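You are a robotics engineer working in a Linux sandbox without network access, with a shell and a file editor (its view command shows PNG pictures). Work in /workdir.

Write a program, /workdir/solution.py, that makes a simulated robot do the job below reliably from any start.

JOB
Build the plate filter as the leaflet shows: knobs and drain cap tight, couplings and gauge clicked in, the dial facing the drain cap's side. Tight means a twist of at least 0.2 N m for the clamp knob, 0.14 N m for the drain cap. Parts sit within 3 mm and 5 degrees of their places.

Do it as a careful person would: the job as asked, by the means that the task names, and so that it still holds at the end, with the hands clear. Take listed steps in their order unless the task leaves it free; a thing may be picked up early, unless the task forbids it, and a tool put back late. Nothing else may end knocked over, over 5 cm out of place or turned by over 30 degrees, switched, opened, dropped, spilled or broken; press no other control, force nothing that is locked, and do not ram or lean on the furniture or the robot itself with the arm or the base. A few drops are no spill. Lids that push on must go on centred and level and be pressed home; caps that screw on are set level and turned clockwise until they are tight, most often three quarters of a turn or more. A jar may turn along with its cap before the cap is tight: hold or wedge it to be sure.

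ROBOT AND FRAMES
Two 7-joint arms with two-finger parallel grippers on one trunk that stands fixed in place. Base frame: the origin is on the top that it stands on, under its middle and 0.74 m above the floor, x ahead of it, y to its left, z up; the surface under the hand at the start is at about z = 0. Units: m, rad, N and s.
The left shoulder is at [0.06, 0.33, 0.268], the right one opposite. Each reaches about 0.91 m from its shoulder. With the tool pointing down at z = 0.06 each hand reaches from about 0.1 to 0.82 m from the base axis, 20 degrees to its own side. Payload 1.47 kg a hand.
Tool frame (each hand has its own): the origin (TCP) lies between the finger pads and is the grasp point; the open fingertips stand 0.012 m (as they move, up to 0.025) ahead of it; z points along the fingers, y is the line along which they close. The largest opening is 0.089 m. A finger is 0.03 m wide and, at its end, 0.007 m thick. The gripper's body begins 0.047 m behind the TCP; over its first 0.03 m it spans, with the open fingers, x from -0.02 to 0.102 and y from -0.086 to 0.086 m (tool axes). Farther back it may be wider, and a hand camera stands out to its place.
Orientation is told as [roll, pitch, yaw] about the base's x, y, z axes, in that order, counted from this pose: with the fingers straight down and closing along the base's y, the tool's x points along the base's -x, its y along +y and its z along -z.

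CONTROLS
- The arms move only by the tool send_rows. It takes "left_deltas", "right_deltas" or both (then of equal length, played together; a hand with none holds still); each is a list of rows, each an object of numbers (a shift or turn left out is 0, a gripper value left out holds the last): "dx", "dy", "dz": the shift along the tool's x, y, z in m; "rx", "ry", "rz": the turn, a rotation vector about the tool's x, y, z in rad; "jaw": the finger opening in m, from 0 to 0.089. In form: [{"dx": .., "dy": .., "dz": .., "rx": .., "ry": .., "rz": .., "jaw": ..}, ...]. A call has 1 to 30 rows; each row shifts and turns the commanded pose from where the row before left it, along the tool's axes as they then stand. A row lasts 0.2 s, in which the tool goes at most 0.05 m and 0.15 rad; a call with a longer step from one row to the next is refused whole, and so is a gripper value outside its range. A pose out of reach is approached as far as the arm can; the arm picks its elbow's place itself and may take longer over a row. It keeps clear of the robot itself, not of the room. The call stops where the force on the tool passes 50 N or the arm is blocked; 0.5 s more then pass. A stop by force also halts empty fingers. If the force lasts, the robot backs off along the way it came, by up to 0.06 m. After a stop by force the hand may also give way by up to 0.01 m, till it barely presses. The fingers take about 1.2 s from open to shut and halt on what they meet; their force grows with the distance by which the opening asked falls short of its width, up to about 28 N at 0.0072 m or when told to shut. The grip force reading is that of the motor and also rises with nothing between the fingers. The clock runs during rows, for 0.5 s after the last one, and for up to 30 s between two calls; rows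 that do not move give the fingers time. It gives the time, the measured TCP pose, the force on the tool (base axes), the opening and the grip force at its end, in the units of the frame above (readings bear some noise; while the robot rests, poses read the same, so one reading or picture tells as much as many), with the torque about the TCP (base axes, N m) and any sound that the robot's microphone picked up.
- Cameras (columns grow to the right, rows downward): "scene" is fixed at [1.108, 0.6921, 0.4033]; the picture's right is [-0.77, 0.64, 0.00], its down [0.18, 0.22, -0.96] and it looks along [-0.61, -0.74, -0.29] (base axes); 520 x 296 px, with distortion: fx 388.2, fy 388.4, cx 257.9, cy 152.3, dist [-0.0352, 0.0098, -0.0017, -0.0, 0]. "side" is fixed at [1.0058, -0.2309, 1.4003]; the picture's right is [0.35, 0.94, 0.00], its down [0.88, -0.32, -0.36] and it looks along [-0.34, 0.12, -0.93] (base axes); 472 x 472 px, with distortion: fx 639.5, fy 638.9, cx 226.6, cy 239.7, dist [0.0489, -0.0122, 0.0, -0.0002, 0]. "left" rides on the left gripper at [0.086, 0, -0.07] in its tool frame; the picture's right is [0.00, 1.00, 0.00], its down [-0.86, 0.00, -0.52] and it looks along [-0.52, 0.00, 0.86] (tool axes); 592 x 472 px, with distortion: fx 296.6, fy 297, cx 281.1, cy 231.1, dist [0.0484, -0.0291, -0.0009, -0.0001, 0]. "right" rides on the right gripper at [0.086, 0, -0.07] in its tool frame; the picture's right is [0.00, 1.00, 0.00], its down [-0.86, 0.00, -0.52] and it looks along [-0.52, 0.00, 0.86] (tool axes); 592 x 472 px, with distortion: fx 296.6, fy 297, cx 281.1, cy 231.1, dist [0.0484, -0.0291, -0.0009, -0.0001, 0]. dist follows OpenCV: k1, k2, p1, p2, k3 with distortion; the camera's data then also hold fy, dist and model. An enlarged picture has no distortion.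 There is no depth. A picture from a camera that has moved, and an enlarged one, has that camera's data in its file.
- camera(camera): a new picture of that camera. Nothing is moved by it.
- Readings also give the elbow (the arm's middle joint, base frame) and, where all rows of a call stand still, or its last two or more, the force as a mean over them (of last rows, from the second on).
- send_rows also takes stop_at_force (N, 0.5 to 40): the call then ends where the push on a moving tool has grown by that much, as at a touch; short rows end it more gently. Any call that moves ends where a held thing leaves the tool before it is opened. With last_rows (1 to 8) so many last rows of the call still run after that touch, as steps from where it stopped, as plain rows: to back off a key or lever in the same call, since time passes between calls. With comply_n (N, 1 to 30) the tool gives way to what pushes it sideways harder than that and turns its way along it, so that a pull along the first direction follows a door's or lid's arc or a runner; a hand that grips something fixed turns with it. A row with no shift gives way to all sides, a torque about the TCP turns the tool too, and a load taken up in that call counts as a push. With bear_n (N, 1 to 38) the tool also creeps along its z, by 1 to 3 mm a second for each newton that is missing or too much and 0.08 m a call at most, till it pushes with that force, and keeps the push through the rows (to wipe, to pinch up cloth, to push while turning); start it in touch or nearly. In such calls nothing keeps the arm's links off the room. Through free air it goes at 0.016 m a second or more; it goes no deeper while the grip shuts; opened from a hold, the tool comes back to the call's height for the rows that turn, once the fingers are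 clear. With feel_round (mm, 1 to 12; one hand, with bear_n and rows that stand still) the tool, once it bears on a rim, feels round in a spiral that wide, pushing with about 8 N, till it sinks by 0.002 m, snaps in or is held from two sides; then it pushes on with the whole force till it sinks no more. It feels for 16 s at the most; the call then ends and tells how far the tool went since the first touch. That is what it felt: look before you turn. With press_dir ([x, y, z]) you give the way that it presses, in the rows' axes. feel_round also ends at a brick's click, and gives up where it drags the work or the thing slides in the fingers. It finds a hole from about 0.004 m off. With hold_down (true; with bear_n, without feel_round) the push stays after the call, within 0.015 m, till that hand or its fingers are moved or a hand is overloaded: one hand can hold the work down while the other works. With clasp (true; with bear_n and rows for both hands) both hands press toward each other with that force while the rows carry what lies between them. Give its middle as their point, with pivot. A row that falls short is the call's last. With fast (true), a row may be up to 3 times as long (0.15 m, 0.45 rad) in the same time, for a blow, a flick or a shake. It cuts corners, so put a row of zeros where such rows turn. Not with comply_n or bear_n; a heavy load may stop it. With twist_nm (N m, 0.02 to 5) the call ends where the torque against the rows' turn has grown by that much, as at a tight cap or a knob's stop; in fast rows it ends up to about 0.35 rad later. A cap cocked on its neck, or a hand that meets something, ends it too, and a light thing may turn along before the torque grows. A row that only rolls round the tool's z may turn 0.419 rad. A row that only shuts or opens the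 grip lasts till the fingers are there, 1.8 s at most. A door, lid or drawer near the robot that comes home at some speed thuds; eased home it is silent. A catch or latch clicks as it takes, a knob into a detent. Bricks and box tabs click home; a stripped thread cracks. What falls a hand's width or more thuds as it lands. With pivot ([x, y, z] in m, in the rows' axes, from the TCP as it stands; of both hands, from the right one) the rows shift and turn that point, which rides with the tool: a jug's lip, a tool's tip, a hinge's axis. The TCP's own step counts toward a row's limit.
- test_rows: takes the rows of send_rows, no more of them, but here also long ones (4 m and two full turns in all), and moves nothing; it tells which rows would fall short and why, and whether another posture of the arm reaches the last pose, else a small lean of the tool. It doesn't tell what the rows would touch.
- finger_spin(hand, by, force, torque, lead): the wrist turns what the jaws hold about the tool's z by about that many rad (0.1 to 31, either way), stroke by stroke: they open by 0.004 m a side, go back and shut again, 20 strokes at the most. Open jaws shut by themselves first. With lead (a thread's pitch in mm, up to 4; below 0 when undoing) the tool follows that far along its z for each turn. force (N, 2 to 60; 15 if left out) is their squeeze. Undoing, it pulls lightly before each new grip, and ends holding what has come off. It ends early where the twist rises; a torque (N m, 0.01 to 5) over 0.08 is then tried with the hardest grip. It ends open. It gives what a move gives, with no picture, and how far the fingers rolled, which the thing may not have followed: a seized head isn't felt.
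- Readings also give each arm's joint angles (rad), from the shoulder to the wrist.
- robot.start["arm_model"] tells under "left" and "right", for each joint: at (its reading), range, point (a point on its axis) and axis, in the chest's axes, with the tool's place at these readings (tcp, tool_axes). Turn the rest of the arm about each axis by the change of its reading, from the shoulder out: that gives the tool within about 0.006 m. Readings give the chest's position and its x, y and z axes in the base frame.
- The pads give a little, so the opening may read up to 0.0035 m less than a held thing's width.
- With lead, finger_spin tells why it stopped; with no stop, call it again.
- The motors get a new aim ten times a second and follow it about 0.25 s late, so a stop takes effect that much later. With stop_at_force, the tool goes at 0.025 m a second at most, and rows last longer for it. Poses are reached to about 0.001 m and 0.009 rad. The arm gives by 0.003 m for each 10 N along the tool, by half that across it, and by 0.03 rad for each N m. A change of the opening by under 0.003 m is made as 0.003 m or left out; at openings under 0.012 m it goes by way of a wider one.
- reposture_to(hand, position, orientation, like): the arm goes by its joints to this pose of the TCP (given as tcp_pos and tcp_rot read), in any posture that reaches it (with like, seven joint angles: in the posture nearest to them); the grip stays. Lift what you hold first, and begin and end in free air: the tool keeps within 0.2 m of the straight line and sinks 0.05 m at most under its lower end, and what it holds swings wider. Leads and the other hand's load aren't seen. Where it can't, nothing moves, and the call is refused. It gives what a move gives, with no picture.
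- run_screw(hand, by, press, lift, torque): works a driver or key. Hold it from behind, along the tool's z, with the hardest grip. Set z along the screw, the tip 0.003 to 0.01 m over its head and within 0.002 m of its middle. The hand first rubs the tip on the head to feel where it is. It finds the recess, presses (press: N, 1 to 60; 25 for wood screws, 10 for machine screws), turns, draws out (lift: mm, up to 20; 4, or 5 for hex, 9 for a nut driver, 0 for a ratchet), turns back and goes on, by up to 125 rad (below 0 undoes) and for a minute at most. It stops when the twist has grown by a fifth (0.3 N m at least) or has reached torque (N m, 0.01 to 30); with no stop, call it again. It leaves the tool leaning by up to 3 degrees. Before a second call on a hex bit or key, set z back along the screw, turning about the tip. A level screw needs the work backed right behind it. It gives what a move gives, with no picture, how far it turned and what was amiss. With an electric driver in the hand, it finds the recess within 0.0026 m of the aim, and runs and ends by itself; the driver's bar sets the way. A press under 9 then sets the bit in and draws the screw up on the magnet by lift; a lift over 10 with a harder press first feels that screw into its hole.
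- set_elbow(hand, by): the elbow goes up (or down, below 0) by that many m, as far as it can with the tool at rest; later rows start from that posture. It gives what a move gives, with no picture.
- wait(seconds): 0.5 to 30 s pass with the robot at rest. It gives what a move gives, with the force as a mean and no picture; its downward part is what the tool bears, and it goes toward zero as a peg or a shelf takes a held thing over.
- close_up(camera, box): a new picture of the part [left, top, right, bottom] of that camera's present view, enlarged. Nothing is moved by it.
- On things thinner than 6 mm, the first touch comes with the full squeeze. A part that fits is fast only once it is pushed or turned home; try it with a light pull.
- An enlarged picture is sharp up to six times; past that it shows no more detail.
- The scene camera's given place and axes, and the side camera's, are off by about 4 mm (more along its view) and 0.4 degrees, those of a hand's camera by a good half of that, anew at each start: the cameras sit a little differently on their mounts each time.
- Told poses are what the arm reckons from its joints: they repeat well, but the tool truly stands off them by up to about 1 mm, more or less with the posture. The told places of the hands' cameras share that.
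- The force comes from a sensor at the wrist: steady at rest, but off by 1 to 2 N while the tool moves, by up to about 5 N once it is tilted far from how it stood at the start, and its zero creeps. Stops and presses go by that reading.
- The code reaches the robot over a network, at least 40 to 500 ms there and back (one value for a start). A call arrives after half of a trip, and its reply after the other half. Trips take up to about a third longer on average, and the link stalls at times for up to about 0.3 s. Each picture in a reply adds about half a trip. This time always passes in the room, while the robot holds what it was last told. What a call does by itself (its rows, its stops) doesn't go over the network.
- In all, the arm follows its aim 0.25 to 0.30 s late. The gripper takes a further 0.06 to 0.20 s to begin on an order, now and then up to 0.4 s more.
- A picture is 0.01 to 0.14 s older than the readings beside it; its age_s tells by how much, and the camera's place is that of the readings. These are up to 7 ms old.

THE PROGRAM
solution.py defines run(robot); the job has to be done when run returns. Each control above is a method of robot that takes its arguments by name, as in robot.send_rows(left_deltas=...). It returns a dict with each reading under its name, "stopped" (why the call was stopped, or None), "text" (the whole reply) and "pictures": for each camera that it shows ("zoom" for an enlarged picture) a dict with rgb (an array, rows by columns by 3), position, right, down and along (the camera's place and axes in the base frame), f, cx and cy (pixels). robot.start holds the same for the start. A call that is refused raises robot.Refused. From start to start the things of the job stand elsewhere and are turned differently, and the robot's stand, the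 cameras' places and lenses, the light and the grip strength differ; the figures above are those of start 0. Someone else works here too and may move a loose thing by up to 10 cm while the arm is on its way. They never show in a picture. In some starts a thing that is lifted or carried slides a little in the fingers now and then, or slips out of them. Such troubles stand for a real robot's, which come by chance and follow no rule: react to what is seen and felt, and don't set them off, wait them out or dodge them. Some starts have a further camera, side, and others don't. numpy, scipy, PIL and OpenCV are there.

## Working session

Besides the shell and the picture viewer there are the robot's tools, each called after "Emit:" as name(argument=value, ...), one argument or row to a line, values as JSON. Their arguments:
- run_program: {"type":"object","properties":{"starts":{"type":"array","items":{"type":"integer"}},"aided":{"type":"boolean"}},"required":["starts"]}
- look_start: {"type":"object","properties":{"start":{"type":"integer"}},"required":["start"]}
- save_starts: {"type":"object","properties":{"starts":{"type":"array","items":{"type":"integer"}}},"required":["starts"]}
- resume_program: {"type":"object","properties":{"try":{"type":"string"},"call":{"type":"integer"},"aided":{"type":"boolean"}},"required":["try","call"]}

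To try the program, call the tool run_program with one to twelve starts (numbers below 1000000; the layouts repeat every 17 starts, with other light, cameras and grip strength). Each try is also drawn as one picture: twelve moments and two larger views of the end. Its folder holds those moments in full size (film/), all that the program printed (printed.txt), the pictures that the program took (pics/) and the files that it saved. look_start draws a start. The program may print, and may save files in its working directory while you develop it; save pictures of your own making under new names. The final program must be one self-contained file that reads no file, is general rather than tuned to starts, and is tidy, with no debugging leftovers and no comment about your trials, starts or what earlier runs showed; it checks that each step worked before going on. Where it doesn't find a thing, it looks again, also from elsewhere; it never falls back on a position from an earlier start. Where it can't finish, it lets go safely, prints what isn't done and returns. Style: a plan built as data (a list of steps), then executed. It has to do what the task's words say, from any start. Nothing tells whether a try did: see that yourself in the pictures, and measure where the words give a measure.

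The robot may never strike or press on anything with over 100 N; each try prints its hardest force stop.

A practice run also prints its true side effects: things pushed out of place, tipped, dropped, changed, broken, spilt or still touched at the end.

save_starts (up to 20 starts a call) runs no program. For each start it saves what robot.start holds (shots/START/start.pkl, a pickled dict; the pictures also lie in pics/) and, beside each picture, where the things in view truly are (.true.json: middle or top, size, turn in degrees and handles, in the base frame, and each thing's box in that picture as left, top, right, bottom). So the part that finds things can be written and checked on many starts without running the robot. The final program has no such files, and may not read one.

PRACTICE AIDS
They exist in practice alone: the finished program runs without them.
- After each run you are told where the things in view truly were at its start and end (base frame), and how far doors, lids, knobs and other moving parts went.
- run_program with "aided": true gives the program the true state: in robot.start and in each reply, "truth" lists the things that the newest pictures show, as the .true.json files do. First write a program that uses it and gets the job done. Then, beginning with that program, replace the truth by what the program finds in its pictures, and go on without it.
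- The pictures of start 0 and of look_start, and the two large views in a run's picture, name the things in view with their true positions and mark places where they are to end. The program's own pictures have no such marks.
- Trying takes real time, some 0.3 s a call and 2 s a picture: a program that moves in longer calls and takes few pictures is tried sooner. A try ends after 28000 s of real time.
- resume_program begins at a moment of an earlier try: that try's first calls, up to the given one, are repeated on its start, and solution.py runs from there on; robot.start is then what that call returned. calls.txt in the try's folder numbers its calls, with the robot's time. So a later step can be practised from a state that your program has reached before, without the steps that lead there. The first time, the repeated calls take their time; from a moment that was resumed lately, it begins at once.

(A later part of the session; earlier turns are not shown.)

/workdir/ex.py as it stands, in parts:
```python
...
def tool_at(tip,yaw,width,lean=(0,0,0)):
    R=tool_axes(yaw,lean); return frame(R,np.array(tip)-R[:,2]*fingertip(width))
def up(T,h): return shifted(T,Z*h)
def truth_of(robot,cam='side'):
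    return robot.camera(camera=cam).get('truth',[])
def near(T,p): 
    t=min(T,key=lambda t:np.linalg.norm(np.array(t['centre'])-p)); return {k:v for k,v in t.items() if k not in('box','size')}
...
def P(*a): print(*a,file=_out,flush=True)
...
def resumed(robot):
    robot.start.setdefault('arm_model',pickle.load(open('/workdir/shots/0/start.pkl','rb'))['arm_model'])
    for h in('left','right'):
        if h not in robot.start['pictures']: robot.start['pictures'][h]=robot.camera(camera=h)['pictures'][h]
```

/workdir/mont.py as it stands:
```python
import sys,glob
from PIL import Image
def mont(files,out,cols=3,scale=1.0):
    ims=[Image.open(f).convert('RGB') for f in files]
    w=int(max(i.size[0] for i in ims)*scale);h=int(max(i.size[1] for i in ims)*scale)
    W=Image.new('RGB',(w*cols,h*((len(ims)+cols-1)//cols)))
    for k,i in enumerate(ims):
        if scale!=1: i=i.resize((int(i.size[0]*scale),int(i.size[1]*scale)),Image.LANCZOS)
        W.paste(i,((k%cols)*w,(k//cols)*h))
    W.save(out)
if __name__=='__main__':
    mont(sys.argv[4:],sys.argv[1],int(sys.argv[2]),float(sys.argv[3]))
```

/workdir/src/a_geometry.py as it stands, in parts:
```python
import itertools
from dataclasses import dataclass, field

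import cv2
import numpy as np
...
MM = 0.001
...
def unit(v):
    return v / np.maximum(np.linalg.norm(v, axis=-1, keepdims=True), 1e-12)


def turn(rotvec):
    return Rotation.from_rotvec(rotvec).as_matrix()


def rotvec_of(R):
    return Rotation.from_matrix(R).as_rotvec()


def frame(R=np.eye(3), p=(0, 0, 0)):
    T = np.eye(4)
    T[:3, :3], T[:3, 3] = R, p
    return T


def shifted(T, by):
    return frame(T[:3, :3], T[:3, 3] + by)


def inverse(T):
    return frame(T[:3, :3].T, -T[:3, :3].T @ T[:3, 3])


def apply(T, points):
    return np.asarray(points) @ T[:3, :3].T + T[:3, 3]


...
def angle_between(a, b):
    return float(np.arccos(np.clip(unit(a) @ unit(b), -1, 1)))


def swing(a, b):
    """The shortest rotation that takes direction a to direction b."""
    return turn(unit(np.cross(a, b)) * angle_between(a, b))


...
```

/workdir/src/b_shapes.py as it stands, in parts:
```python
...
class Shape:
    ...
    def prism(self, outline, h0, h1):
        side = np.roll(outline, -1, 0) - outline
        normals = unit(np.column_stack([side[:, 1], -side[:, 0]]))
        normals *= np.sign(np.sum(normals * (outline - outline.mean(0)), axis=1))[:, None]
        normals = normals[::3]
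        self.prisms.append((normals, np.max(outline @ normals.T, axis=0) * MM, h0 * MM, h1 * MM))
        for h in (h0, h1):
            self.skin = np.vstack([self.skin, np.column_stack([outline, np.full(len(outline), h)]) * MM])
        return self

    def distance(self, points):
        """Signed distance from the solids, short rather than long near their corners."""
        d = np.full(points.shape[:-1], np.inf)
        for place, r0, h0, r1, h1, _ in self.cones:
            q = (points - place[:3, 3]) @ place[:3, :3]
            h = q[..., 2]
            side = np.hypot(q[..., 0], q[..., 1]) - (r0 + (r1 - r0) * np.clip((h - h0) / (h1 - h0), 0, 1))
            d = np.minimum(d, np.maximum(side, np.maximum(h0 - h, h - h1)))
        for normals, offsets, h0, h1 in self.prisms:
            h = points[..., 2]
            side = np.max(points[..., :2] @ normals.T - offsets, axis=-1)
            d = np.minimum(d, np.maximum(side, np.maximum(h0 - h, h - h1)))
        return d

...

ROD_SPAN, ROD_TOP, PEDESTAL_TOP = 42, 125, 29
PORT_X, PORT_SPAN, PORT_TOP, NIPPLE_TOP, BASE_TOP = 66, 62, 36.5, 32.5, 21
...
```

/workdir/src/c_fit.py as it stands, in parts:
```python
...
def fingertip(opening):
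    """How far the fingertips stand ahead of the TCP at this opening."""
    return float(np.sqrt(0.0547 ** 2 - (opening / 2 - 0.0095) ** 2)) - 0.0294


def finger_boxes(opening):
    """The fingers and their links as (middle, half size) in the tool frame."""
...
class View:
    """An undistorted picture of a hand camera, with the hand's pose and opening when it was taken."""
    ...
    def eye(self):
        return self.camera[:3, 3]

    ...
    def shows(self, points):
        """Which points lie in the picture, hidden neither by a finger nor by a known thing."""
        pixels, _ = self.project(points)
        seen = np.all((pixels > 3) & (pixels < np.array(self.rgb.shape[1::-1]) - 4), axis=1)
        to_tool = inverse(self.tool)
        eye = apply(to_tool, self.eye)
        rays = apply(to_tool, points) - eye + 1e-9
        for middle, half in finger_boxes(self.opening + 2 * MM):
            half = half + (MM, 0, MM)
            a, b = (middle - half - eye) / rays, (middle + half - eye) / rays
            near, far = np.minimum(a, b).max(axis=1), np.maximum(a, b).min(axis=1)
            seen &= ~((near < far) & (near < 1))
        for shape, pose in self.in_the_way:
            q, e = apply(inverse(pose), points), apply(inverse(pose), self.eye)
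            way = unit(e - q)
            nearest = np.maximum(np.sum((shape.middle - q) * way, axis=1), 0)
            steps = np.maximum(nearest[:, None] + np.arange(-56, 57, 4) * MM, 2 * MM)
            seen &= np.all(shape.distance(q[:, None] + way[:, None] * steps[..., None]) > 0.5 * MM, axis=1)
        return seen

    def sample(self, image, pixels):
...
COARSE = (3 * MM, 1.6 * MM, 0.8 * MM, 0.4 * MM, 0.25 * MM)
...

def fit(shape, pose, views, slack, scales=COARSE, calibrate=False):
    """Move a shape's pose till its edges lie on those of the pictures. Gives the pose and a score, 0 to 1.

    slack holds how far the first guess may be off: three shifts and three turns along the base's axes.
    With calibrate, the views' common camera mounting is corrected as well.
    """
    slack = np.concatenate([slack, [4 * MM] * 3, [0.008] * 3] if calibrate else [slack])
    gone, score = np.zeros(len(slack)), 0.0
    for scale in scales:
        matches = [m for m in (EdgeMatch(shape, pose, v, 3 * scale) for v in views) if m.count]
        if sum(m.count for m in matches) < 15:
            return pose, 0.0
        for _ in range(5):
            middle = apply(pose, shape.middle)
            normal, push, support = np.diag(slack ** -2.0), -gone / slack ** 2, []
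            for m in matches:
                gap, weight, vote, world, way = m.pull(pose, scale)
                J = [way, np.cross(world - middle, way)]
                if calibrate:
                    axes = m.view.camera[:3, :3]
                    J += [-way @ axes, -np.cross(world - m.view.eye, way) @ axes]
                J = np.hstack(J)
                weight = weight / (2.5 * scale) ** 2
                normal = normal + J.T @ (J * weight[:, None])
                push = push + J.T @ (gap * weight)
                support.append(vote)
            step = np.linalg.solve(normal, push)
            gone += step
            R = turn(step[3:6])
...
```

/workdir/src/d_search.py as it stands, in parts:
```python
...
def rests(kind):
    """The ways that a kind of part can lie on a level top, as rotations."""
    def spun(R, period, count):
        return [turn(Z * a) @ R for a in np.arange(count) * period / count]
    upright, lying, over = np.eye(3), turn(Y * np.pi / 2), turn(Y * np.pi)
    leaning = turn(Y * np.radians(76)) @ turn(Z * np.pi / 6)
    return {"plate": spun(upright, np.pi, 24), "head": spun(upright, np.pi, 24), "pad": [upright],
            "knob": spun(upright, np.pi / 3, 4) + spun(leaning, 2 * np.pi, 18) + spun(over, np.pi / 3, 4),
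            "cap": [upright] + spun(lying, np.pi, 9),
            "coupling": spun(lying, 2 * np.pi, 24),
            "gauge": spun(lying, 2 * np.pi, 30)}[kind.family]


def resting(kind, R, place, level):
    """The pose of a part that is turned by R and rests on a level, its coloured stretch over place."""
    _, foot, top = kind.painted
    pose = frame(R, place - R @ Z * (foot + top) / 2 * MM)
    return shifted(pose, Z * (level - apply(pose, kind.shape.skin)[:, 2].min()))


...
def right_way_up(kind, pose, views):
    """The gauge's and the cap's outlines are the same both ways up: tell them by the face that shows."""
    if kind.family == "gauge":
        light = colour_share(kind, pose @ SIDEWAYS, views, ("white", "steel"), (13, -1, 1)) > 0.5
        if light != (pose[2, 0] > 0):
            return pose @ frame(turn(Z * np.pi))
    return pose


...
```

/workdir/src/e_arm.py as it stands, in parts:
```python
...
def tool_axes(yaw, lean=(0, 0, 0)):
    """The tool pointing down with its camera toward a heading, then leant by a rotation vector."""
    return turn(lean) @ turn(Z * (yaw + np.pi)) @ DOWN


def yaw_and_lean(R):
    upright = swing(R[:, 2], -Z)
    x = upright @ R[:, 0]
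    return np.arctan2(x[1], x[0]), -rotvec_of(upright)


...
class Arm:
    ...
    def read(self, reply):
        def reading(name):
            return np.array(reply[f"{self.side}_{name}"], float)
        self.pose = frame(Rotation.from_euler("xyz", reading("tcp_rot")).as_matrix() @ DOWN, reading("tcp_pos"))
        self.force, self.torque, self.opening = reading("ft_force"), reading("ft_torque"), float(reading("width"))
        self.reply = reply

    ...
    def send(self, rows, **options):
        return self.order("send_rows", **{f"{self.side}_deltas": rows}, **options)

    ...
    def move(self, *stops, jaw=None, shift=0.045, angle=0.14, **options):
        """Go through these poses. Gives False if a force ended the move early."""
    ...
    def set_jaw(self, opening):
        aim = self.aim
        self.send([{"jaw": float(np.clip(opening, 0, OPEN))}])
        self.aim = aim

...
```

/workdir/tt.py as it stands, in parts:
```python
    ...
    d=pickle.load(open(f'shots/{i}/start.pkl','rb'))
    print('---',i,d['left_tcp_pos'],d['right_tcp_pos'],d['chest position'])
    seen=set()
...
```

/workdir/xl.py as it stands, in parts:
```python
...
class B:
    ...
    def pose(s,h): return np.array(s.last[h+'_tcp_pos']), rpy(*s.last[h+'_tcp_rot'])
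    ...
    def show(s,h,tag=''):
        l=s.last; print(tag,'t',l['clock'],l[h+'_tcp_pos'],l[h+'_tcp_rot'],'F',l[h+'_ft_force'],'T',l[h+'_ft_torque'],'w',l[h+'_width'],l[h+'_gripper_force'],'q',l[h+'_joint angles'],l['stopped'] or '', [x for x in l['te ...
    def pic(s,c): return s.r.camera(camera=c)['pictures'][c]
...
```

Emit:
resume_program(
  try="011_start0",
  call=160,
  aided=true,
)

```text
start 0: the program ran to its end; ended at 773 s after 242 calls; force stops 0; side effects: none; picture: runs/021_start0/film.png
truly, at the start (base frame, m): feed plate middle [0.535, -0.27, 0.021], turned 90.0 degrees; coarse pad middle [0.645, 0.23, 0.019], turned 90.0 degrees; drain plate middle [0.635, -0.415, 0.021], turned 90.0 degrees; coarse pad middle [0.565, 0.07, 0.019], turned 90.0 degrees; feed plate middle [0.435, -0.415, 0.021], turned 90.0 degrees; fine pad middle [0.645, 0.07, 0.019], turned 90.0 degrees; drain plate middle [0.635, -0.27, 0.021], turned 90.0 degrees; fine pad middle [0.565, 0.15, 0.019], turned 90.0 degrees; feed plate middle [0.535, -0.415, 0.021], turned 90.0 degrees; fine pad middle [0.645, 0.15, 0.019], turned 90.0 degrees; filter head middle [0.435, -0.27, 0.03], turned 90.0 degrees; clamp knob middle [0.709, 0.142, 0.015], turned 55.0 degrees; clamp knob middle [0.475, 0.163, 0.023], turned 49.0 degrees; inlet coupling middle [0.649, -0.007, 0.018], turned 124.0 degrees; outlet coupling middle [0.636, -0.074, 0.018], turned -36.0 degrees; drain cap middle [0.589, 0.289, 0.017], turned 161.0 degrees
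truly, at the end (base frame, m): feed plate middle [0.501, -0.08, 0.044], turned 90.0 degrees; drain plate middle [0.5, -0.079, 0.086], turned 90.0 degrees; feed plate middle [0.501, -0.08, 0.1], turned 90.0 degrees; drain plate middle [0.501, -0.08, 0.057], turned 90.0 degrees; feed plate middle [0.501, -0.08, 0.071], turned 90.0 degrees; filter head middle [0.5, -0.081, 0.123], turned 90.0 degrees; clamp knob middle [0.5, -0.122, 0.136], turned -164.0 degrees; clamp knob middle [0.5, -0.038, 0.139], turned 98.0 degrees; inlet coupling middle [0.646, -0.009, 0.018], turned -146.0 degrees; outlet coupling middle [0.634, -0.077, 0.018], turned -125.0 degrees; drain cap middle [0.589, 0.289, 0.017], turned 161.0 degrees; pressure gauge middle [0.384, 0.303, 0.017], turned -55.0 degrees; filter base middle [0.524, -0.08, 0.07], turned 90.0 degrees; plate filter board middle [0.535, -0.08, 0.012], turned 90.0 degrees; plate filter leaflet middle [0.235, -0.141, 0.133], turned 95.0 degrees; cheesecloth middle [0.27, -0.509, 0.028], its own corners [[0.286, -0.491, 0.009], [0.327, -0.401, 0.005], [0.294, -0.574, 0.03], [0.23, -0.657, 0.001]], 21% lying open
truly, parts that move: stapler arm turns from 0 (shut) to 9 (open) degrees: -0 at the start, -0 to -0 on the way, -0 at the end
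```

```bash
cd /workdir && d=$(ls -d runs/* | tail -1); echo $d; cat $d/dbg.txt | sed 's/np.float64//g' | cut -c1-260
```

```text
runs/021_start0
-1 0.12 [(False, (0.01)), 0.03, 0.0, 0.02, -0.02, 0.04, 0.05, 0.05, 0.04, 0.05, 0.04, 0.04, 0.03, 0.04, 0.04, 0.05, 0.04, 0.05, 0.05, 0.02, 0.03, 0.02, 0.02] 0.0275
     ([(-164.0, 0.121), (98.0, 0.124)], [(1, [0.107, 0.139])])
1 0.12 [(False, (0.0)), 0.01, 0.01, 0.01, 0.0, 0.01, 0.0, 0.0, 0.0, 0.0, 0.0, 0.01, 0.0, 0.0, 0.01, 0.0, 0.0, 0.0, 0.0, 0.0, 0.0, 0.0, 0.0] 0.0
     ([(-164.0, 0.121), (98.0, 0.124)], [(1, [0.107, 0.139])])
-1 0.3 [0.01, 0.01, 0.0, 0.0, 0.0, 0.0, 0.0, 0.0, 0.0, 0.01, 0.01, 0.0, 0.0, 0.01, 0.01, 0.0, 0.0, 0.01, 0.0, 0.01, 0.01, 0.0] 0.0275
     ([(-164.0, 0.121), (98.0, 0.124)], [(1, [0.107, 0.139])])
1 0.3 [0.0, 0.0, 0.01, 0.0, 0.01, 0.0, 0.01, 0.01, 0.0, 0.01, 0.01, 0.01, 0.01, 0.01, 0.01, 0.01, 0.01, 0.01, 0.01, 0.01, 0.01, 0.01] 0.0
     ([(-164.0, 0.121), (98.0, 0.124)], [(1, [0.107, 0.139])])
-1 0.5 [0.01, 0.0, 0.0, 0.01, 0.01, 0.0, 0.01, 0.01, 0.01, 0.0, 0.01, 0.0, 0.0, 0.0, 0.01, 0.01, 0.01, 0.01, 0.01, 0.01, 0.01, 0.04] 0.0275
     ([(-164.0, 0.121), (98.0, 0.124)], [(1, [0.107, 0.139])])
1 0.5 [0.0, 0.0, 0.0, 0.0, 0.0, 0.0, 0.0, 0.0, 0.0, 0.0, 0.0, 0.0, 0.01, 0.0, 0.0, 0.0, 0.0, 0.0, 0.0, 0.0, 0.0, 0.0] 0.0
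     ([(-164.0, 0.121), (98.0, 0.124)], [(1, [0.107, 0.139])])
-1 0.7 [-0.01, 0.0, 0.0, 0.0, 0.0, 0.0, 0.0, 0.0, 0.0, 0.0, 0.01, 0.0, 0.0, 0.0, 0.01, 0.0, 0.0, 0.01, 0.01, 0.01, 0.0, 0.0] 0.0275
     ([(-164.0, 0.121), (98.0, 0.124)], [(1, [0.107, 0.139])])
1 0.7 [-0.03, -0.03, -0.03, -0.03, -0.03, -0.03, -0.02, -0.03, -0.03, -0.03, -0.02, -0.03, -0.03, -0.02, -0.03, -0.02, -0.02, -0.02, -0.02, -0.02, -0.03, -0.03] 0.0275
     ([(-164.0, 0.121), (98.0, 0.124)], [(1, [0.107, 0.139])])
668.9243876934052
```

```bash
cd /workdir
grep -n " 11[2-6]\.[0-9] s" runs/020_start17/calls.txt
cat > solution.py <<'EOF'
exec(open('/workdir/ex.py').read())
def run(robot):
    resumed(robot); t00=time.time()
    L,R=Arm(robot,'left'),Arm(robot,'right')
    B=np.array([0.5,-0.08,0.008]); a=L
    def st(): return [(t['yaw'],t['foot_top_z'][0],t['centre'][:2],t['tilt']) for t in truth_of(robot,'scene') if 'knob' in t['name'] and t['centre'][2]>0.1]
    def snd(r): return [x for x in r['text'].split('\n') if not x.startswith(('left','right','chest','clock','stopped in'))]
    y0=yaw_and_lean(a.pose[:3,:3])[0]; z=a.pose[2,3]; P(st(),y0,z)
    a.set_jaw(0); a.send([{'rz':-0.2}]*4); P(st()); passed=False
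    for dx,dy in((0,0),(1,0),(0,1),(-1,0),(0,-1)):
        a.move(frame(tool_axes(y0+0.8),(0.4998+dx*0.0009,-0.0383+dy*0.0009,z))); f=a.force
        r=a.send([{'rz':0.1}]*18,twist_nm=0.15); P(dx,dy,f,r['stopped'] is not None,st())
        if not r['stopped']: passed=True; break
    if passed:
      for k in range(6):
        a.set_jaw(0.036); zero=a.torque[2]
        yaw=(np.radians(st()[0][0])+np.pi/2)%(np.pi/3)+np.pi/3
        z-=0.0005; a.move(frame(tool_axes(yaw),(0.4998,-0.0383,z))); a.set_jaw(0); out=[]
        for i in range(8):
            r=a.send([{'rz':0.125}]*4,twist_nm=0.35); out.append(round(float(a.torque[2]-zero),2)); out+=snd(r)
            if r['stopped']: out.append('STOP'); break
        P(out,st())
        if r['stopped']: break
    P(time.time()-t00)
EOF
```

```text
49:49 113.1 s send_rows
50:50 113.3 s camera
51:51 114.9 s send_rows
52:52 115.9 s send_rows
```

Emit:
resume_program(
  try="020_start17",
  call=51,
  aided=true,
)

```text
start 17: the program ran to its end; ended at 145 s after 21 calls; force stops 0; side effects: filter knob is still touched; picture: runs/022_start17/film.png
truly, at the start (base frame, m): feed plate middle [0.535, -0.27, 0.021], turned 90.0 degrees; coarse pad middle [0.645, 0.23, 0.019], turned 90.0 degrees; drain plate middle [0.635, -0.415, 0.021], turned 90.0 degrees; coarse pad middle [0.565, 0.07, 0.019], turned 90.0 degrees; feed plate middle [0.435, -0.415, 0.021], turned 90.0 degrees; fine pad middle [0.645, 0.07, 0.019], turned 90.0 degrees; drain plate middle [0.635, -0.27, 0.021], turned 90.0 degrees; fine pad middle [0.565, 0.15, 0.019], turned 90.0 degrees; feed plate middle [0.535, -0.415, 0.021], turned 90.0 degrees; fine pad middle [0.645, 0.15, 0.019], turned 90.0 degrees; filter head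 middle [0.435, -0.27, 0.03], turned 90.0 degrees; clamp knob middle [0.709, 0.142, 0.015], turned 55.0 degrees; clamp knob middle [0.475, 0.163, 0.023], turned 49.0 degrees; inlet coupling middle [0.649, -0.007, 0.018], turned 124.0 degrees; outlet coupling middle [0.636, -0.074, 0.018], turned -36.0 degrees; drain cap middle [0.589, 0.289, 0.017], turned 161.0 degrees
truly, at the end (base frame, m): feed plate middle [0.535, -0.27, 0.021], turned 90.0 degrees; coarse pad middle [0.645, 0.23, 0.019], turned 90.0 degrees; drain plate middle [0.635, -0.415, 0.021], turned 90.0 degrees; coarse pad middle [0.565, 0.07, 0.019], turned 90.0 degrees; feed plate middle [0.435, -0.415, 0.021], turned 90.0 degrees; fine pad middle [0.645, 0.07, 0.019], turned 90.0 degrees; drain plate middle [0.635, -0.27, 0.021], turned 90.0 degrees; fine pad middle [0.565, 0.15, 0.019], turned 90.0 degrees; feed plate middle [0.535, -0.415, 0.021], turned 90.0 degrees; fine pad middle [0.645, 0.15, 0.019], turned 90.0 degrees; filter head middle [0.435, -0.27, 0.03], turned 90.0 degrees; clamp knob middle [0.709, 0.142, 0.015], turned 55.0 degrees; clamp knob middle [0.5, -0.038, 0.138], turned -141.0 degrees; inlet coupling middle [0.646, -0.009, 0.018], turned -146.0 degrees; outlet coupling middle [0.634, -0.077, 0.018], turned -125.0 degrees; drain cap middle [0.589, 0.289, 0.017], turned 161.0 degrees
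```

```bash
cd /workdir && d=$(ls -d runs/* | tail -1); echo $d; cat $d/dbg.txt | sed 's/np.float64//g' | cut -c1-260; python3 mont.py v/a.png 2 1 runs/011_start0/pics/$(ls runs/011_start0/pics | grep zoom.png | sed -n 2p) runs/009_start0/pics/035_zoom.png
```

```text
runs/022_start17
[(-139.0, 0.123, [0.5, -0.038], 0)] 1.2535881535830433 0.1673
[(-94.0, 0.123, [0.5, -0.038], 0)]
0 0 [0.7 0.1 0.4] True [(-143.0, 0.123, [0.5, -0.038], 0)]
1 0 [-2.  -0.1  0.6] True [(-141.0, 0.123, [0.5, -0.038], 0)]
0 1 [ 1.2 -1.9  0.1] True [(-141.0, 0.123, [0.5, -0.038], 0)]
-1 0 [ 3.7 -1.5 -0.3] True [(-142.0, 0.123, [0.5, -0.038], 0)]
0 -1 [2.1 1.2 0.1] True [(-141.0, 0.123, [0.5, -0.038], 0)]
56.18416118621826
```

View /workdir/v/a.png

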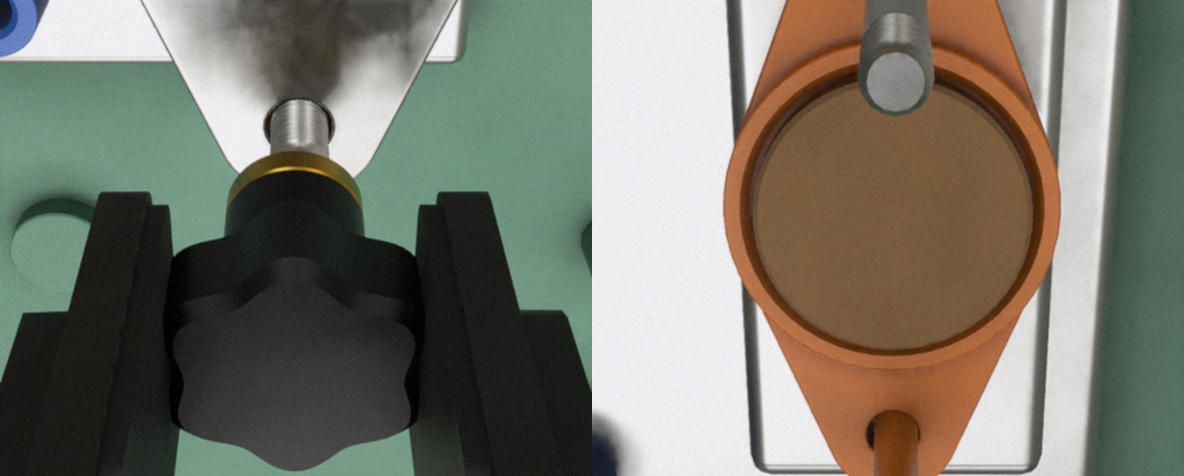

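```bash
cd /workdir
cat > solution.py <<'EOF'
exec(open('/workdir/ex.py').read())
def run(robot):
    resumed(robot); t00=time.time()
    L,R=Arm(robot,'left'),Arm(robot,'right')
    B=np.array([0.5,-0.08,0.008]); a=L
    def st():
        T=truth_of(robot,'scene')
        return [(t['yaw'],t['foot_top_z'][0]) for t in T if 'knob' in t['name']],[(t['tilt'],t['foot_top_z']) for t in T if 'head' in t['name']]
    def snd(r): return [x for x in r['text'].split('\n') if not x.startswith(('left','right','chest','clock','stopped in'))]
    for side,limit in((-1,0.35),(1,0.35),(-1,0.45),(1,0.45),(-1,0.6),(1,0.6)):
        k=near(truth_of(robot,'scene'),B+(0,side*0.042,0.135))
        yaw=(np.radians(k['yaw'])+np.pi/2)%(np.pi/3)
        t=tool_at(B+(0,side*0.042,0.114+0.016),yaw,0.026)
        a.move(up(t,0.04),jaw=0.042); a.move(t,shift=0.01); zero=a.torque[2]; a.set_jaw(0); out=[round(float(a.torque[2]-zero),2)]
        for i in range(12):
            r=a.send([{'rz':0.1}]); q=a.torque[2]-zero; out.append(round(float(q),2)); out+=snd(r)
            if q>limit: break
        P(side,limit,out,a.opening); a.set_jaw(0.042); a.move(up(a.pose,0.04)); P('    ',st())
    P(time.time()-t00)
EOF
```

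```text
(no output)
```

Emit:
resume_program(
  try="013_start0",
  call=277,
  aided=true,
)

```text
start 0: the program ran to its end; ended at 841 s after 91 calls; force stops 0; side effects: none; picture: runs/023_start0/film.png
truly, at the start (base frame, m): feed plate middle [0.535, -0.27, 0.021], turned 90.0 degrees; coarse pad middle [0.645, 0.23, 0.019], turned 90.0 degrees; drain plate middle [0.635, -0.415, 0.021], turned 90.0 degrees; coarse pad middle [0.565, 0.07, 0.019], turned 90.0 degrees; feed plate middle [0.435, -0.415, 0.021], turned 90.0 degrees; fine pad middle [0.645, 0.07, 0.019], turned 90.0 degrees; drain plate middle [0.635, -0.27, 0.021], turned 90.0 degrees; fine pad middle [0.565, 0.15, 0.019], turned 90.0 degrees; feed plate middle [0.535, -0.415, 0.021], turned 90.0 degrees; fine pad middle [0.645, 0.15, 0.019], turned 90.0 degrees; filter head middle [0.435, -0.27, 0.03], turned 90.0 degrees; clamp knob middle [0.709, 0.142, 0.015], turned 55.0 degrees; clamp knob middle [0.475, 0.163, 0.023], turned 49.0 degrees; inlet coupling middle [0.649, -0.007, 0.018], turned 124.0 degrees; outlet coupling middle [0.636, -0.074, 0.018], turned -36.0 degrees; drain cap middle [0.589, 0.289, 0.017], turned 161.0 degrees
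truly, at the end (base frame, m): feed plate middle [0.501, -0.08, 0.044], turned 89.0 degrees; drain plate middle [0.501, -0.08, 0.085], turned 90.0 degrees; feed plate middle [0.5, -0.079, 0.099], turned 90.0 degrees; drain plate middle [0.501, -0.08, 0.057], turned 90.0 degrees; feed plate middle [0.5, -0.08, 0.071], turned 89.0 degrees; filter head middle [0.5, -0.08, 0.122], turned 90.0 degrees; clamp knob middle [0.5, -0.122, 0.136], turned 152.0 degrees; clamp knob middle [0.5, -0.038, 0.136], turned 171.0 degrees; inlet coupling middle [0.646, -0.009, 0.018], turned -146.0 degrees; outlet coupling middle [0.634, -0.077, 0.018], turned -125.0 degrees; drain cap middle [0.589, 0.289, 0.017], turned 161.0 degrees; pressure gauge middle [0.384, 0.303, 0.017], turned -55.0 degrees; filter base middle [0.524, -0.08, 0.07], turned 90.0 degrees; plate filter board middle [0.535, -0.08, 0.012], turned 90.0 degrees; plate filter leaflet middle [0.235, -0.141, 0.133], turned 95.0 degrees; cheesecloth middle [0.27, -0.509, 0.028], its own corners [[0.286, -0.491, 0.009], [0.327, -0.401, 0.005], [0.294, -0.574, 0.03], [0.23, -0.657, 0.001]], 21% lying open
```

```bash
cd /workdir && d=$(ls -d runs/* | tail -1); echo $d; cat $d/dbg.txt | sed 's/np.float64//g' | cut -c1-260
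```

```text
runs/023_start0
-1 0.35 [-0.11, 0.3, 0.33, 0.32, 0.29, 0.3, 0.2, 0.39] 0.0265
     ([(-158.0, 0.121), (-167.0, 0.121)], [(0, [0.107, 0.138])])
1 0.35 [-0.01, 0.29, 0.19, 0.45] 0.0267
     ([(-158.0, 0.121), (-168.0, 0.121)], [(0, [0.107, 0.138])])
-1 0.45 [0.02, 0.28, 0.19, 0.36, 0.36, 0.36, 0.41, 0.43, 0.44, 0.46] 0.0267
     ([(170.0, 0.121), (-168.0, 0.121)], [(0, [0.107, 0.137])])
1 0.45 [-0.11, 0.31, 0.07, 0.36, 0.52] 0.0267
     ([(170.0, 0.121), (-172.0, 0.121)], [(0, [0.107, 0.137])])
-1 0.6 [0.06, 0.34, 0.18, 0.4, 0.53, 0.47, 0.57, 0.47, 0.42, 0.33, 0.21, 0.37, 0.52] 0.0273
     ([(152.0, 0.121), (-172.0, 0.121)], [(0, [0.107, 0.137])])
1 0.6 [0.01, 0.32, 0.17, 0.35, 0.42, 0.41, 0.16, 0.32, 0.26, 0.26, 0.42, 0.56, 0.42] 0.0273
     ([(152.0, 0.121), (171.0, 0.121)], [(0, [0.107, 0.137])])
242.57055473327637
```

```bash
cd /workdir
python3 - <<'EOF'
import json,glob
S=set()
for i in range(37):
    for c in('side','scene'):
        f=f'shots/{i}/pics/000_{c}.true.json'
        try: T=[t['name'] for t in json.load(open(f))['things'] if 'plate' in t['name'] or 'pad' in t['name']]
        except Exception: continue
        if len(T)==10: S.add(tuple(T))
print(S)
import re
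s=open('src/b_shapes.py').read()
s=s.replace("""        normals = normals[::3]
""","""        normals = np.unique(normals[::3].round(5), axis=0)
""")
s=s.replace("ROD_SPAN, ROD_TOP, PEDESTAL_TOP = 42, 125, 29","ROD_SPAN, ROD_TOP, PEDESTAL_TOP = 42, 125, 29.7")
s=s.replace("""    def distance(self, points):""","""    @cached_property
    def reach(self):
        \"\"\"The radius of a ball round the middle that holds it all.\"\"\"
        return np.linalg.norm(self.skin - self.middle, axis=1).max()

    def distance(self, points):""")
open('src/b_shapes.py','w').write(s)
s=open('src/a_geometry.py').read()
s=s.replace("from dataclasses import dataclass, field\n","from dataclasses import dataclass\nfrom functools import cached_property\n")
s=s.replace('''def inverse(T):''','''def raised(T, by):
    return shifted(T, Z * by)


def spun(T, angle):
    """A pose turned about its own z."""
    return T @ frame(turn(Z * angle))


def inverse(T):''')
s+='''

def spread(count, whole=2 * np.pi):
    return np.arange(count) * whole / count
'''
open('src/a_geometry.py','w').write(s)
s=open('src/c_fit.py').read()
old=s[s.index("            nearest = np.maximum(np.sum((shape.middle - q)"):s.index("        return seen")]
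new="""            nearest = np.maximum(np.sum((shape.middle - q) * way, axis=1), 0)
            close = seen & (np.linalg.norm(q + way * nearest[:, None] - shape.middle, axis=1) < shape.reach)
            steps = np.maximum(nearest[close, None] + np.arange(-shape.reach, shape.reach, 4 * MM), 2.5 * MM)
            seen[close] = np.all(shape.distance(q[close, None] + way[close, None] * steps[..., None]) > 0.3 * MM, axis=1)
"""
s=s.replace(old,new)
s=s.replace("def fit(shape, pose, views, slack, scales=COARSE, calibrate=False):","def fit(shape, pose, views, slack, scales=COARSE, axes=np.eye(3), calibrate=False):")
s=s.replace("three shifts and three turns along the base's axes.","three shifts and three turns along the axes given.")
s=s.replace("""    gone, score = np.zeros(len(slack)), 0.0
""","""    basis = np.kron(np.eye(len(slack) // 3), axes)
    prior, gone, score = basis @ np.diag(slack ** -2.0) @ basis.T, np.zeros(len(slack)), 0.0
""")
s=s.replace("normal, push, support = np.diag(slack ** -2.0), -gone / slack ** 2, []","normal, push, support = prior, -prior @ gone, []")
s=s.replace("""                    axes = m.view.camera[:3, :3]
                    J += [-way @ axes, -np.cross(world - m.view.eye, way) @ axes]""","""                    camera = m.view.camera[:3, :3]
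                    J += [-way @ camera, -np.cross(world - m.view.eye, way) @ camera]""")
open('src/c_fit.py','w').write(s)
s=open('src/d_search.py').read()
old=s[s.index("    def spun(R, period, count):"):s.index("def resting(")]
new='''    upright, lying, over = np.eye(3), turn(Y * np.pi / 2), turn(Y * np.pi)
    leaning = turn(Y * np.radians(76))
    ways = {"plate": [(upright, 24, np.pi)], "head": [(upright, 24, np.pi)], "pad": [(upright, 1, 0)],
            "knob": [(upright, 4, np.pi / 3), (leaning @ turn(Z * np.pi / 6), 18, 2 * np.pi), (over, 4, np.pi / 3)],
            "cap": [(upright, 1, 0), (lying, 9, np.pi)],
            "coupling": [(lying, 24, 2 * np.pi)], "gauge": [(lying, 30, 2 * np.pi)]}[kind.family]
    return [turn(Z * yaw) @ R for R, count, whole in ways for yaw in spread(count, whole)]


'''
s=s.replace(old,new)
s=s.replace("return pose @ frame(turn(Z * np.pi))","return spun(pose, np.pi)")
open('src/d_search.py','w').write(s)
EOF
cat > src/e_arm.py <<'EOF'


# ---------------------------------------------------------------- an arm with its hand and camera

DOWN = np.diag([-1.0, 1.0, -1.0])
OPEN = 0.089
CAMERA = np.array([0.086, 0.0, -0.07])
SIGHT = unit(np.array([-0.34, 0.0, 0.94]))      # a line of sight that passes between and above the fingers
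WRIST, WRIST_OFFSET = np.array([0.0, 0.0, -0.247]), 0.076
ROLL_LIMIT = 2.75
ROW_NAMES = ("dx", "dy", "dz", "rx", "ry", "rz")


class Trouble(Exception):
    """Something did not go as planned."""


def tool_axes(yaw, lean=(0, 0, 0)):
    """The tool pointing down with its camera toward a heading, then leant by a rotation vector."""
    return turn(lean) @ turn(Z * (yaw + np.pi)) @ DOWN


def yaw_and_lean(R):
    upright = swing(R[:, 2], -Z)
    x = upright @ R[:, 0]
    return np.arctan2(x[1], x[0]), -rotvec_of(upright)


def looking_at(point, R, distance):
    """The tool's pose that has a point in the clear part of its camera's view."""
    return frame(R, point - R @ (CAMERA + SIGHT * distance))


def apart(a, b):
    """The distance and the angle between two poses."""
    step = inverse(a) @ b
    return np.linalg.norm(step[:3, 3]), np.linalg.norm(rotvec_of(step[:3, :3]))


def row_between(a, b):
    step = inverse(a) @ b
    return dict(zip(ROW_NAMES, map(float, (*step[:3, 3], *rotvec_of(step[:3, :3])))))


class Arm:
    def __init__(self, robot, side):
        self.robot, self.side = robot, side
        self.sign = 1 if side == "left" else -1
        model = robot.start["arm_model"][side]
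        self.shoulder = np.array(robot.start["chest position"]) + model["point"][0]
        self.roll_sign = np.sign(np.dot(model["axis"][6], model["tool_axes"][2]))
        self.mount_error, self.gains, self.lens = np.eye(4), 1.0, robot.start["pictures"][side]
        self.parking = frame(tool_axes(-self.sign * 0.6), (0.33, self.sign * 0.47, 0.37))
        self.load = None        # the Part in the fingers, with its pose in the tool's frame
        self.read(robot.start)
        self.aim = self.pose

    def read(self, reply):
        def reading(name):
            return np.array(reply[f"{self.side}_{name}"], float)
        self.pose = frame(Rotation.from_euler("xyz", reading("tcp_rot")).as_matrix() @ DOWN, reading("tcp_pos"))
        self.force, self.twist, self.opening = reading("ft_force"), reading("ft_torque")[2], float(reading("width"))
        self.roll, self.reply = self.roll_sign * reading("joint angles")[6], reply

    def send(self, rows, **options):
        """Play rows. Gives False if the call ended early."""
        self.read(self.robot.send_rows(**{f"{self.side}_deltas": rows}, **options))
        self.aim = self.pose
        return not self.reply["stopped"]

    def forearm(self, pose):
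        """Roughly where the forearm ends at a pose of the tool, and the way it points."""
        wrist, along = apply(pose, WRIST), pose[:3, 2]
        way = wrist - self.shoulder
        for _ in range(2):
            end = wrist - WRIST_OFFSET * unit(way - along * (way @ along))
            span = end - self.shoulder
            bend = np.sqrt(max(0.33 ** 2 - span @ span / 4, 0.002))
            way = unit(0.55 * span - bend * unit(np.cross(span, np.cross(Z + 0.2 * self.sign * Y, span))))
        return end, way

    def roll_at(self, pose):
        x, y, _ = self.forearm(pose)[1] @ pose[:3, :3]
        return -np.arctan2(y, x)

    def strain(self, pose):
        """How awkward a pose is for this arm: about 1 near a limit, infinite beyond it."""
        lean = np.arccos(np.clip(-pose[2, 2], -1, 1))
        if lean > 1.36:
            return np.inf
        end, way = self.forearm(pose)
        stretch, (x, y, z) = np.linalg.norm(end - self.shoulder), way @ pose[:3, :3]
        roll = abs(np.arctan2(y, x))
        if not 0.2 < stretch < 0.638 or roll > 2.95 or z > 0.97:
            return np.inf
        excess = np.maximum([(stretch - 0.56) / 0.07, (roll - 2.3) / 0.5, (z - 0.8) / 0.13], 0)
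        return float(excess @ excess + 0.3 * lean ** 2 + 0.2 * stretch)

    def between(self, a, b, shift, angle):
        """Poses from a to b in steps of at most this size; the hand turns the way round that its wrist allows."""
        (yaw_a, lean_a), (yaw_b, lean_b) = yaw_and_lean(a[:3, :3]), yaw_and_lean(b[:3, :3])
        spin, way = yaw_b - yaw_a, b[:3, 3] - a[:3, 3]
        near = np.linalg.norm(way[:2]) < 0.1 and apart(a, b)[1] < 0.3
        wanted = 0.0 if near else (self.roll if a is self.aim else self.roll_at(a)) - self.roll_at(b)
        spin += 2 * np.pi * np.round((wanted - spin) / (2 * np.pi))
        turned = np.hypot(spin, 1.4 * np.linalg.norm(lean_b - lean_a))
        count = int(np.ceil(max(np.linalg.norm(way) / shift, turned / angle, 1e-3)))
        return [frame(tool_axes(yaw_a + t * spin, lean_a + t * (lean_b - lean_a)), a[:3, 3] + t * way)
                for t in np.arange(1, count + 1) / count]

    def path(self, stops, shift, angle, pause=0):
        """The poses of a way through these stops, resting at each corner for so many rows."""
        poses = [self.aim]
        for stop in stops:
            if max(apart(poses[-1], stop)) > 1e-5:
                poses += [poses[-1]] * pause * (len(poses) > 1) + self.between(poses[-1], stop, shift, angle)
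        return poses

    def can_follow(self, stops):
        """Whether the robot says that it reaches all along these stops."""
        paths = (self.path(stops, 1.0, angle) for angle in (0.4, 0.6, 0.9, 1.4, 2.5))
        poses = next(path for path in paths if len(path) <= 31)
        rows = [row_between(a, b) for a, b in itertools.pairwise(poses)]
        try:
            return not rows or "fall short" not in self.robot.test_rows(**{f"{self.side}_deltas": rows})["text"]
        except self.robot.Refused:
            return False

    def move(self, *stops, jaw=None, shift=0.045, angle=0.135, pause=0, **options):
        """Go through these poses. Gives False if a force ended the move early."""
        poses = self.path(stops, shift, angle, pause)
        for first in range(0, len(poses) - 1, 30):
            leg = poses[first:first + 31]
            rows = [row_between(a, b) | ({} if jaw is None else {"jaw": float(jaw)}) for a, b in itertools.pairwise(leg)]
            if not self.send(rows, **options):
                return False
            distance, angle_off = apart(leg[-1], self.pose)
            if distance < 1.5 * MM and angle_off < 0.02:
                self.aim = leg[-1]
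        return True

    def settle(self, pose):
        """Trim away what the arm misses a pose by."""
        for _ in range(3):
            distance, angle = apart(pose, self.pose)
            if distance < 0.45 * MM and angle < 0.006:
                break
            self.aim = self.pose
            self.move(pose)

    def reposture(self, pose):
        """Go by the joints, for a way that rows can't take."""
        angles = Rotation.from_matrix(pose[:3, :3] @ DOWN).as_euler("xyz")
        try:
            self.read(self.robot.reposture_to(hand=self.side, position=pose[:3, 3].tolist(), orientation=angles.tolist()))
        except self.robot.Refused as refusal:
            raise Trouble(f"the {self.side} arm can't get there") from refusal
        self.aim = self.pose

    def set_jaw(self, opening):
        aim = self.aim
        self.send([{"jaw": float(np.clip(opening, 0, OPEN))}])
        self.aim = aim

    def picture(self, box):
        zoom = self.robot.close_up(camera=self.side, box=[int(v) for v in box])["pictures"]["zoom"]
        return View(zoom, self.mount_error, self.pose, self.opening, self.gains)

    def look(self, point, radius):
        """An enlarged picture of a ball round a point."""
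        lens, size = self.lens, np.array(self.lens["rgb"].shape[1::-1])
        x, y, z = apply(inverse(self.pose), point) - CAMERA
        depth = max(0.856 * z - 0.517 * x, 0.02)
        middle = lens["f"] * np.array([y, -0.856 * x - 0.517 * z]) / depth + (lens["cx"], lens["cy"])
        half = np.clip(lens["f"] * radius / depth, size[1] / 12, size[1] / 2) * size / size[1]
        middle = np.clip(middle, half, size - half)
        return self.picture([*(middle - half), *(middle + half)])

    def panorama(self):
        """Two enlarged pictures that together show all that lies above the fingers."""
        height, width = self.lens["rgb"].shape[:2]
        return [self.picture([left, 0, left + 0.575 * width, 0.575 * height]) for left in (0, 0.425 * width)]
EOF
cat > src/f_clutter.py <<'EOF'


# ---------------------------------------------------------------- keeping the hand clear

BODY = [(np.add(lo, hi) / 2 * MM, np.subtract(hi, lo) / 2 * MM) for lo, hi in (
    ((-30, -53, -90), (30, 53, -45)), ((-43, -53, -165), (43, 53, -88)), ((-65, -21, -124), (-30, 21, -79)),
    ((68, -18, -108), (111, 18, -60)), ((52, -18, -125), (75, 18, -92)), ((30, -18, -165), (100, 18, -105)))]
CORNERS = np.array(list(itertools.product((-1, 1), repeat=3)))
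TIP_EDGES = np.array(list(itertools.product(np.linspace(-1, 1, 9), (-1, 1), (0.5, 1))))


class Clutter:
    """Everything that a hand might meet, as shapes with their poses."""

    def __init__(self, things):
        self.things = [(shape, inverse(pose), apply(pose, shape.middle)) for shape, pose in things]
        self.cloud = np.vstack([apply(pose, shape.skin) for shape, pose in things])

    def distance(self, points, within=0.03):
        """How far each point is from the nearest thing, up to a limit."""
        d = np.full(len(points), within)
        for shape, to_shape, middle in self.things:
            close = np.linalg.norm(points - middle, axis=1) < shape.reach + within
            if close.any():
                d[close] = np.minimum(d[close], shape.distance(apply(to_shape, points[close])))
        return d

    def gaps(self, arm, tool, opening, load=None):
        """The least gap that the hand and wrist leave at a pose, and the gap to the things' edges alone."""
        boxes = finger_boxes(opening) + BODY
        if load is not None:
            skin = apply(load.pose, load.kind.shape.skin)
            boxes.append(((skin.max(0) + skin.min(0)) / 2, (skin.max(0) - skin.min(0)) / 2))
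        cloud = apply(inverse(tool), self.cloud)
        cloud = cloud[np.all(np.abs(cloud - (0.02, 0, -0.04)) < (0.115, 0.115, 0.15), axis=1)]
        to_edges = 0.03
        for middle, half in boxes if len(cloud) else ():
            out = np.abs(cloud - middle) - half
            to_edges = min(to_edges, (np.linalg.norm(np.maximum(out, 0), axis=1) + np.minimum(out.max(axis=1), 0)).min())
        probes = np.vstack([m + h * CORNERS for m, h in boxes] + [m + h * TIP_EDGES for m, h in boxes[:2]])
        end, way = arm.forearm(tool)
        balls = np.array([apply(tool, (0, 0, -0.19)), apply(tool, WRIST), end, end - 0.09 * way, end - 0.18 * way])
        to_wrist = (self.distance(balls, 0.12) - (0.055, 0.065, 0.08, 0.075, 0.07)).min()
        return min(to_edges, to_wrist, self.distance(apply(tool, probes)).min()), to_edges

    def in_sight(self, point, eye):
        ray = point + unit(eye - point) * np.arange(0.02, np.linalg.norm(eye - point), 0.005)[:, None]
        return self.distance(ray).min() > 0.004


# ---------------------------------------------------------------- ways to hold a part

@dataclass(eq=False)
class Grip:
    tool: np.ndarray      # the tool's pose in the part's frame
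    width: float
    cost: float


def grip(width, height, depth=0.0, lean=0.0, slide=0.0, camera=0.0, cost=0.0):
    """A grip (mm, degrees) with the fingertips reaching by depth past a height on the axis, the hand leant toward x."""
    R = tool_axes(np.radians(camera), Y * np.radians(lean))
    tips = Z * height + R[:, 2] * depth + R[:, 0] * slide
    return Grip(frame(R, tips * MM - R[:, 2] * fingertip(width * MM)), width * MM, cost)


def side_grips(width, height, leans, depths, slides, cost=0.0):
    """Grips that tip a lying part upright; the earlier entries of each list are the better ones."""
    return [grip(width, height, depth, lean, slide, 180, cost + 0.15 * i + 0.35 * j + 0.15 * k)
            for i, lean in enumerate(leans) for j, depth in enumerate(depths) for k, slide in enumerate(slides)]


GRIPS = {
    "plate": [grip(56, h, camera=90, cost=c) for h, c in ((1.0, 0), (2.2, 0.6), (4, 2))],
    "head": [grip(56, h, camera=90, cost=c) for h, c in ((2, 0), (4, 0.4), (7, 1.2), (9.5, 2.5))],
    "pad": [grip(46, h, cost=c) for h, c in ((1.3, 0), (2.6, 1.5))],
    "knob": [grip(27.5, 16), grip(27.5, 21, cost=1)] + side_grips(28.5, 24.5, (45, 55, 35, 65), (8, 5), (0, 5, -5), 2),
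    "cap": [grip(25.7, h, lean=lean, camera=camera, cost=0.1 * (h - 4) + 0.01 * lean)
            for lean, camera, h in ((0, 0, 4), (0, 0, 8), (15, 0, 6), (15, 180, 6), (25, 0, 8.5), (25, 180, 8.5))]
    + side_grips(25.7, 9, (45, 55), (1,), (0,), 2.5),
    "coupling": side_grips(20, 22, (60, 50, 68, 40, 75), (6.5, 4.5, 3), (4, 0, 8, -4)),
    "gauge": side_grips(40, 54, (45, 55, 65, 35, 74), (5.5, 3.5, 1.5), (-5, 0, -9, 5)),
}
SPINS = {"plate": spread(2), "head": spread(2), "pad": spread(24), "knob": spread(6), "cap": spread(24),
         "coupling": spread(18), "gauge": spread(2)}
ROUND = ("pad", "cap", "coupling")
LEAST_GAP, WIDE, NARROW = 0.6 * MM, 15 * MM, 7 * MM


@dataclass(eq=False)
class Hold:
    """A grip of an arm on a part at some pose, the part spun about its axis as its symmetry allows."""
    arm: Arm
    grip: Grip
    spin: float
    tool: np.ndarray
    opening: float
    cost: float


def best_hold(clutter, arm, grip, pose, spins, slacks, bias=None):
    """The easiest clear way for an arm to have this grip on a part at a pose, or None."""
    tools = [spun(pose, spin) @ grip.tool for spin in spins]
    costs = [arm.strain(tool) + (bias(spin) if bias else 0) for spin, tool in zip(spins, tools)]
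    best = None
    for k in np.argsort(costs):
        if costs[k] >= (best.cost - 0.05 if best else np.inf):
            break
        for tight, slack in enumerate(slacks):
            gap, room = clutter.gaps(arm, tools[k], grip.width + slack)
            cost = costs[k] + 0.5 * tight + max(1 - room / (5 * MM), 0) ** 2
            if gap < LEAST_GAP or best and cost >= best.cost:
                continue
            if all(clutter.gaps(arm, raised(tools[k], h), grip.width + slack)[0] > LEAST_GAP for h in (0.015, 0.04)):
                best = Hold(arm, grip, spins[k], tools[k], grip.width + slack, cost)
    return best


def tilt_of(pose):
    return angle_between(pose[:3, 2], Z)


def squared_up(kind, pose):
    """A round part's pose, spun so that its x points as far up as it can."""
    if kind.family not in ROUND:
        return pose
    up = Z @ pose[:3, :3] + 0.02 * X @ pose[:3, :3]
    return spun(pose, np.arctan2(up[1], up[0]))


def spins_of(kind, pose):
    return spread(12) if kind.family == "knob" and tilt_of(pose) > 0.8 else SPINS[kind.family]


def picks(clutter, arms, kind, pose, grips):
    holds = (best_hold(clutter, arm, g, pose, spins_of(kind, pose), (WIDE, NARROW)) for arm in arms for g in grips)
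    return sorted(filter(None, holds), key=lambda hold: hold.cost + hold.grip.cost)
EOF
```

```text
{('feed plate', 'coarse pad', 'drain plate', 'coarse pad', 'feed plate', 'fine pad', 'drain plate', 'fine pad', 'feed plate', 'fine pad')}
```

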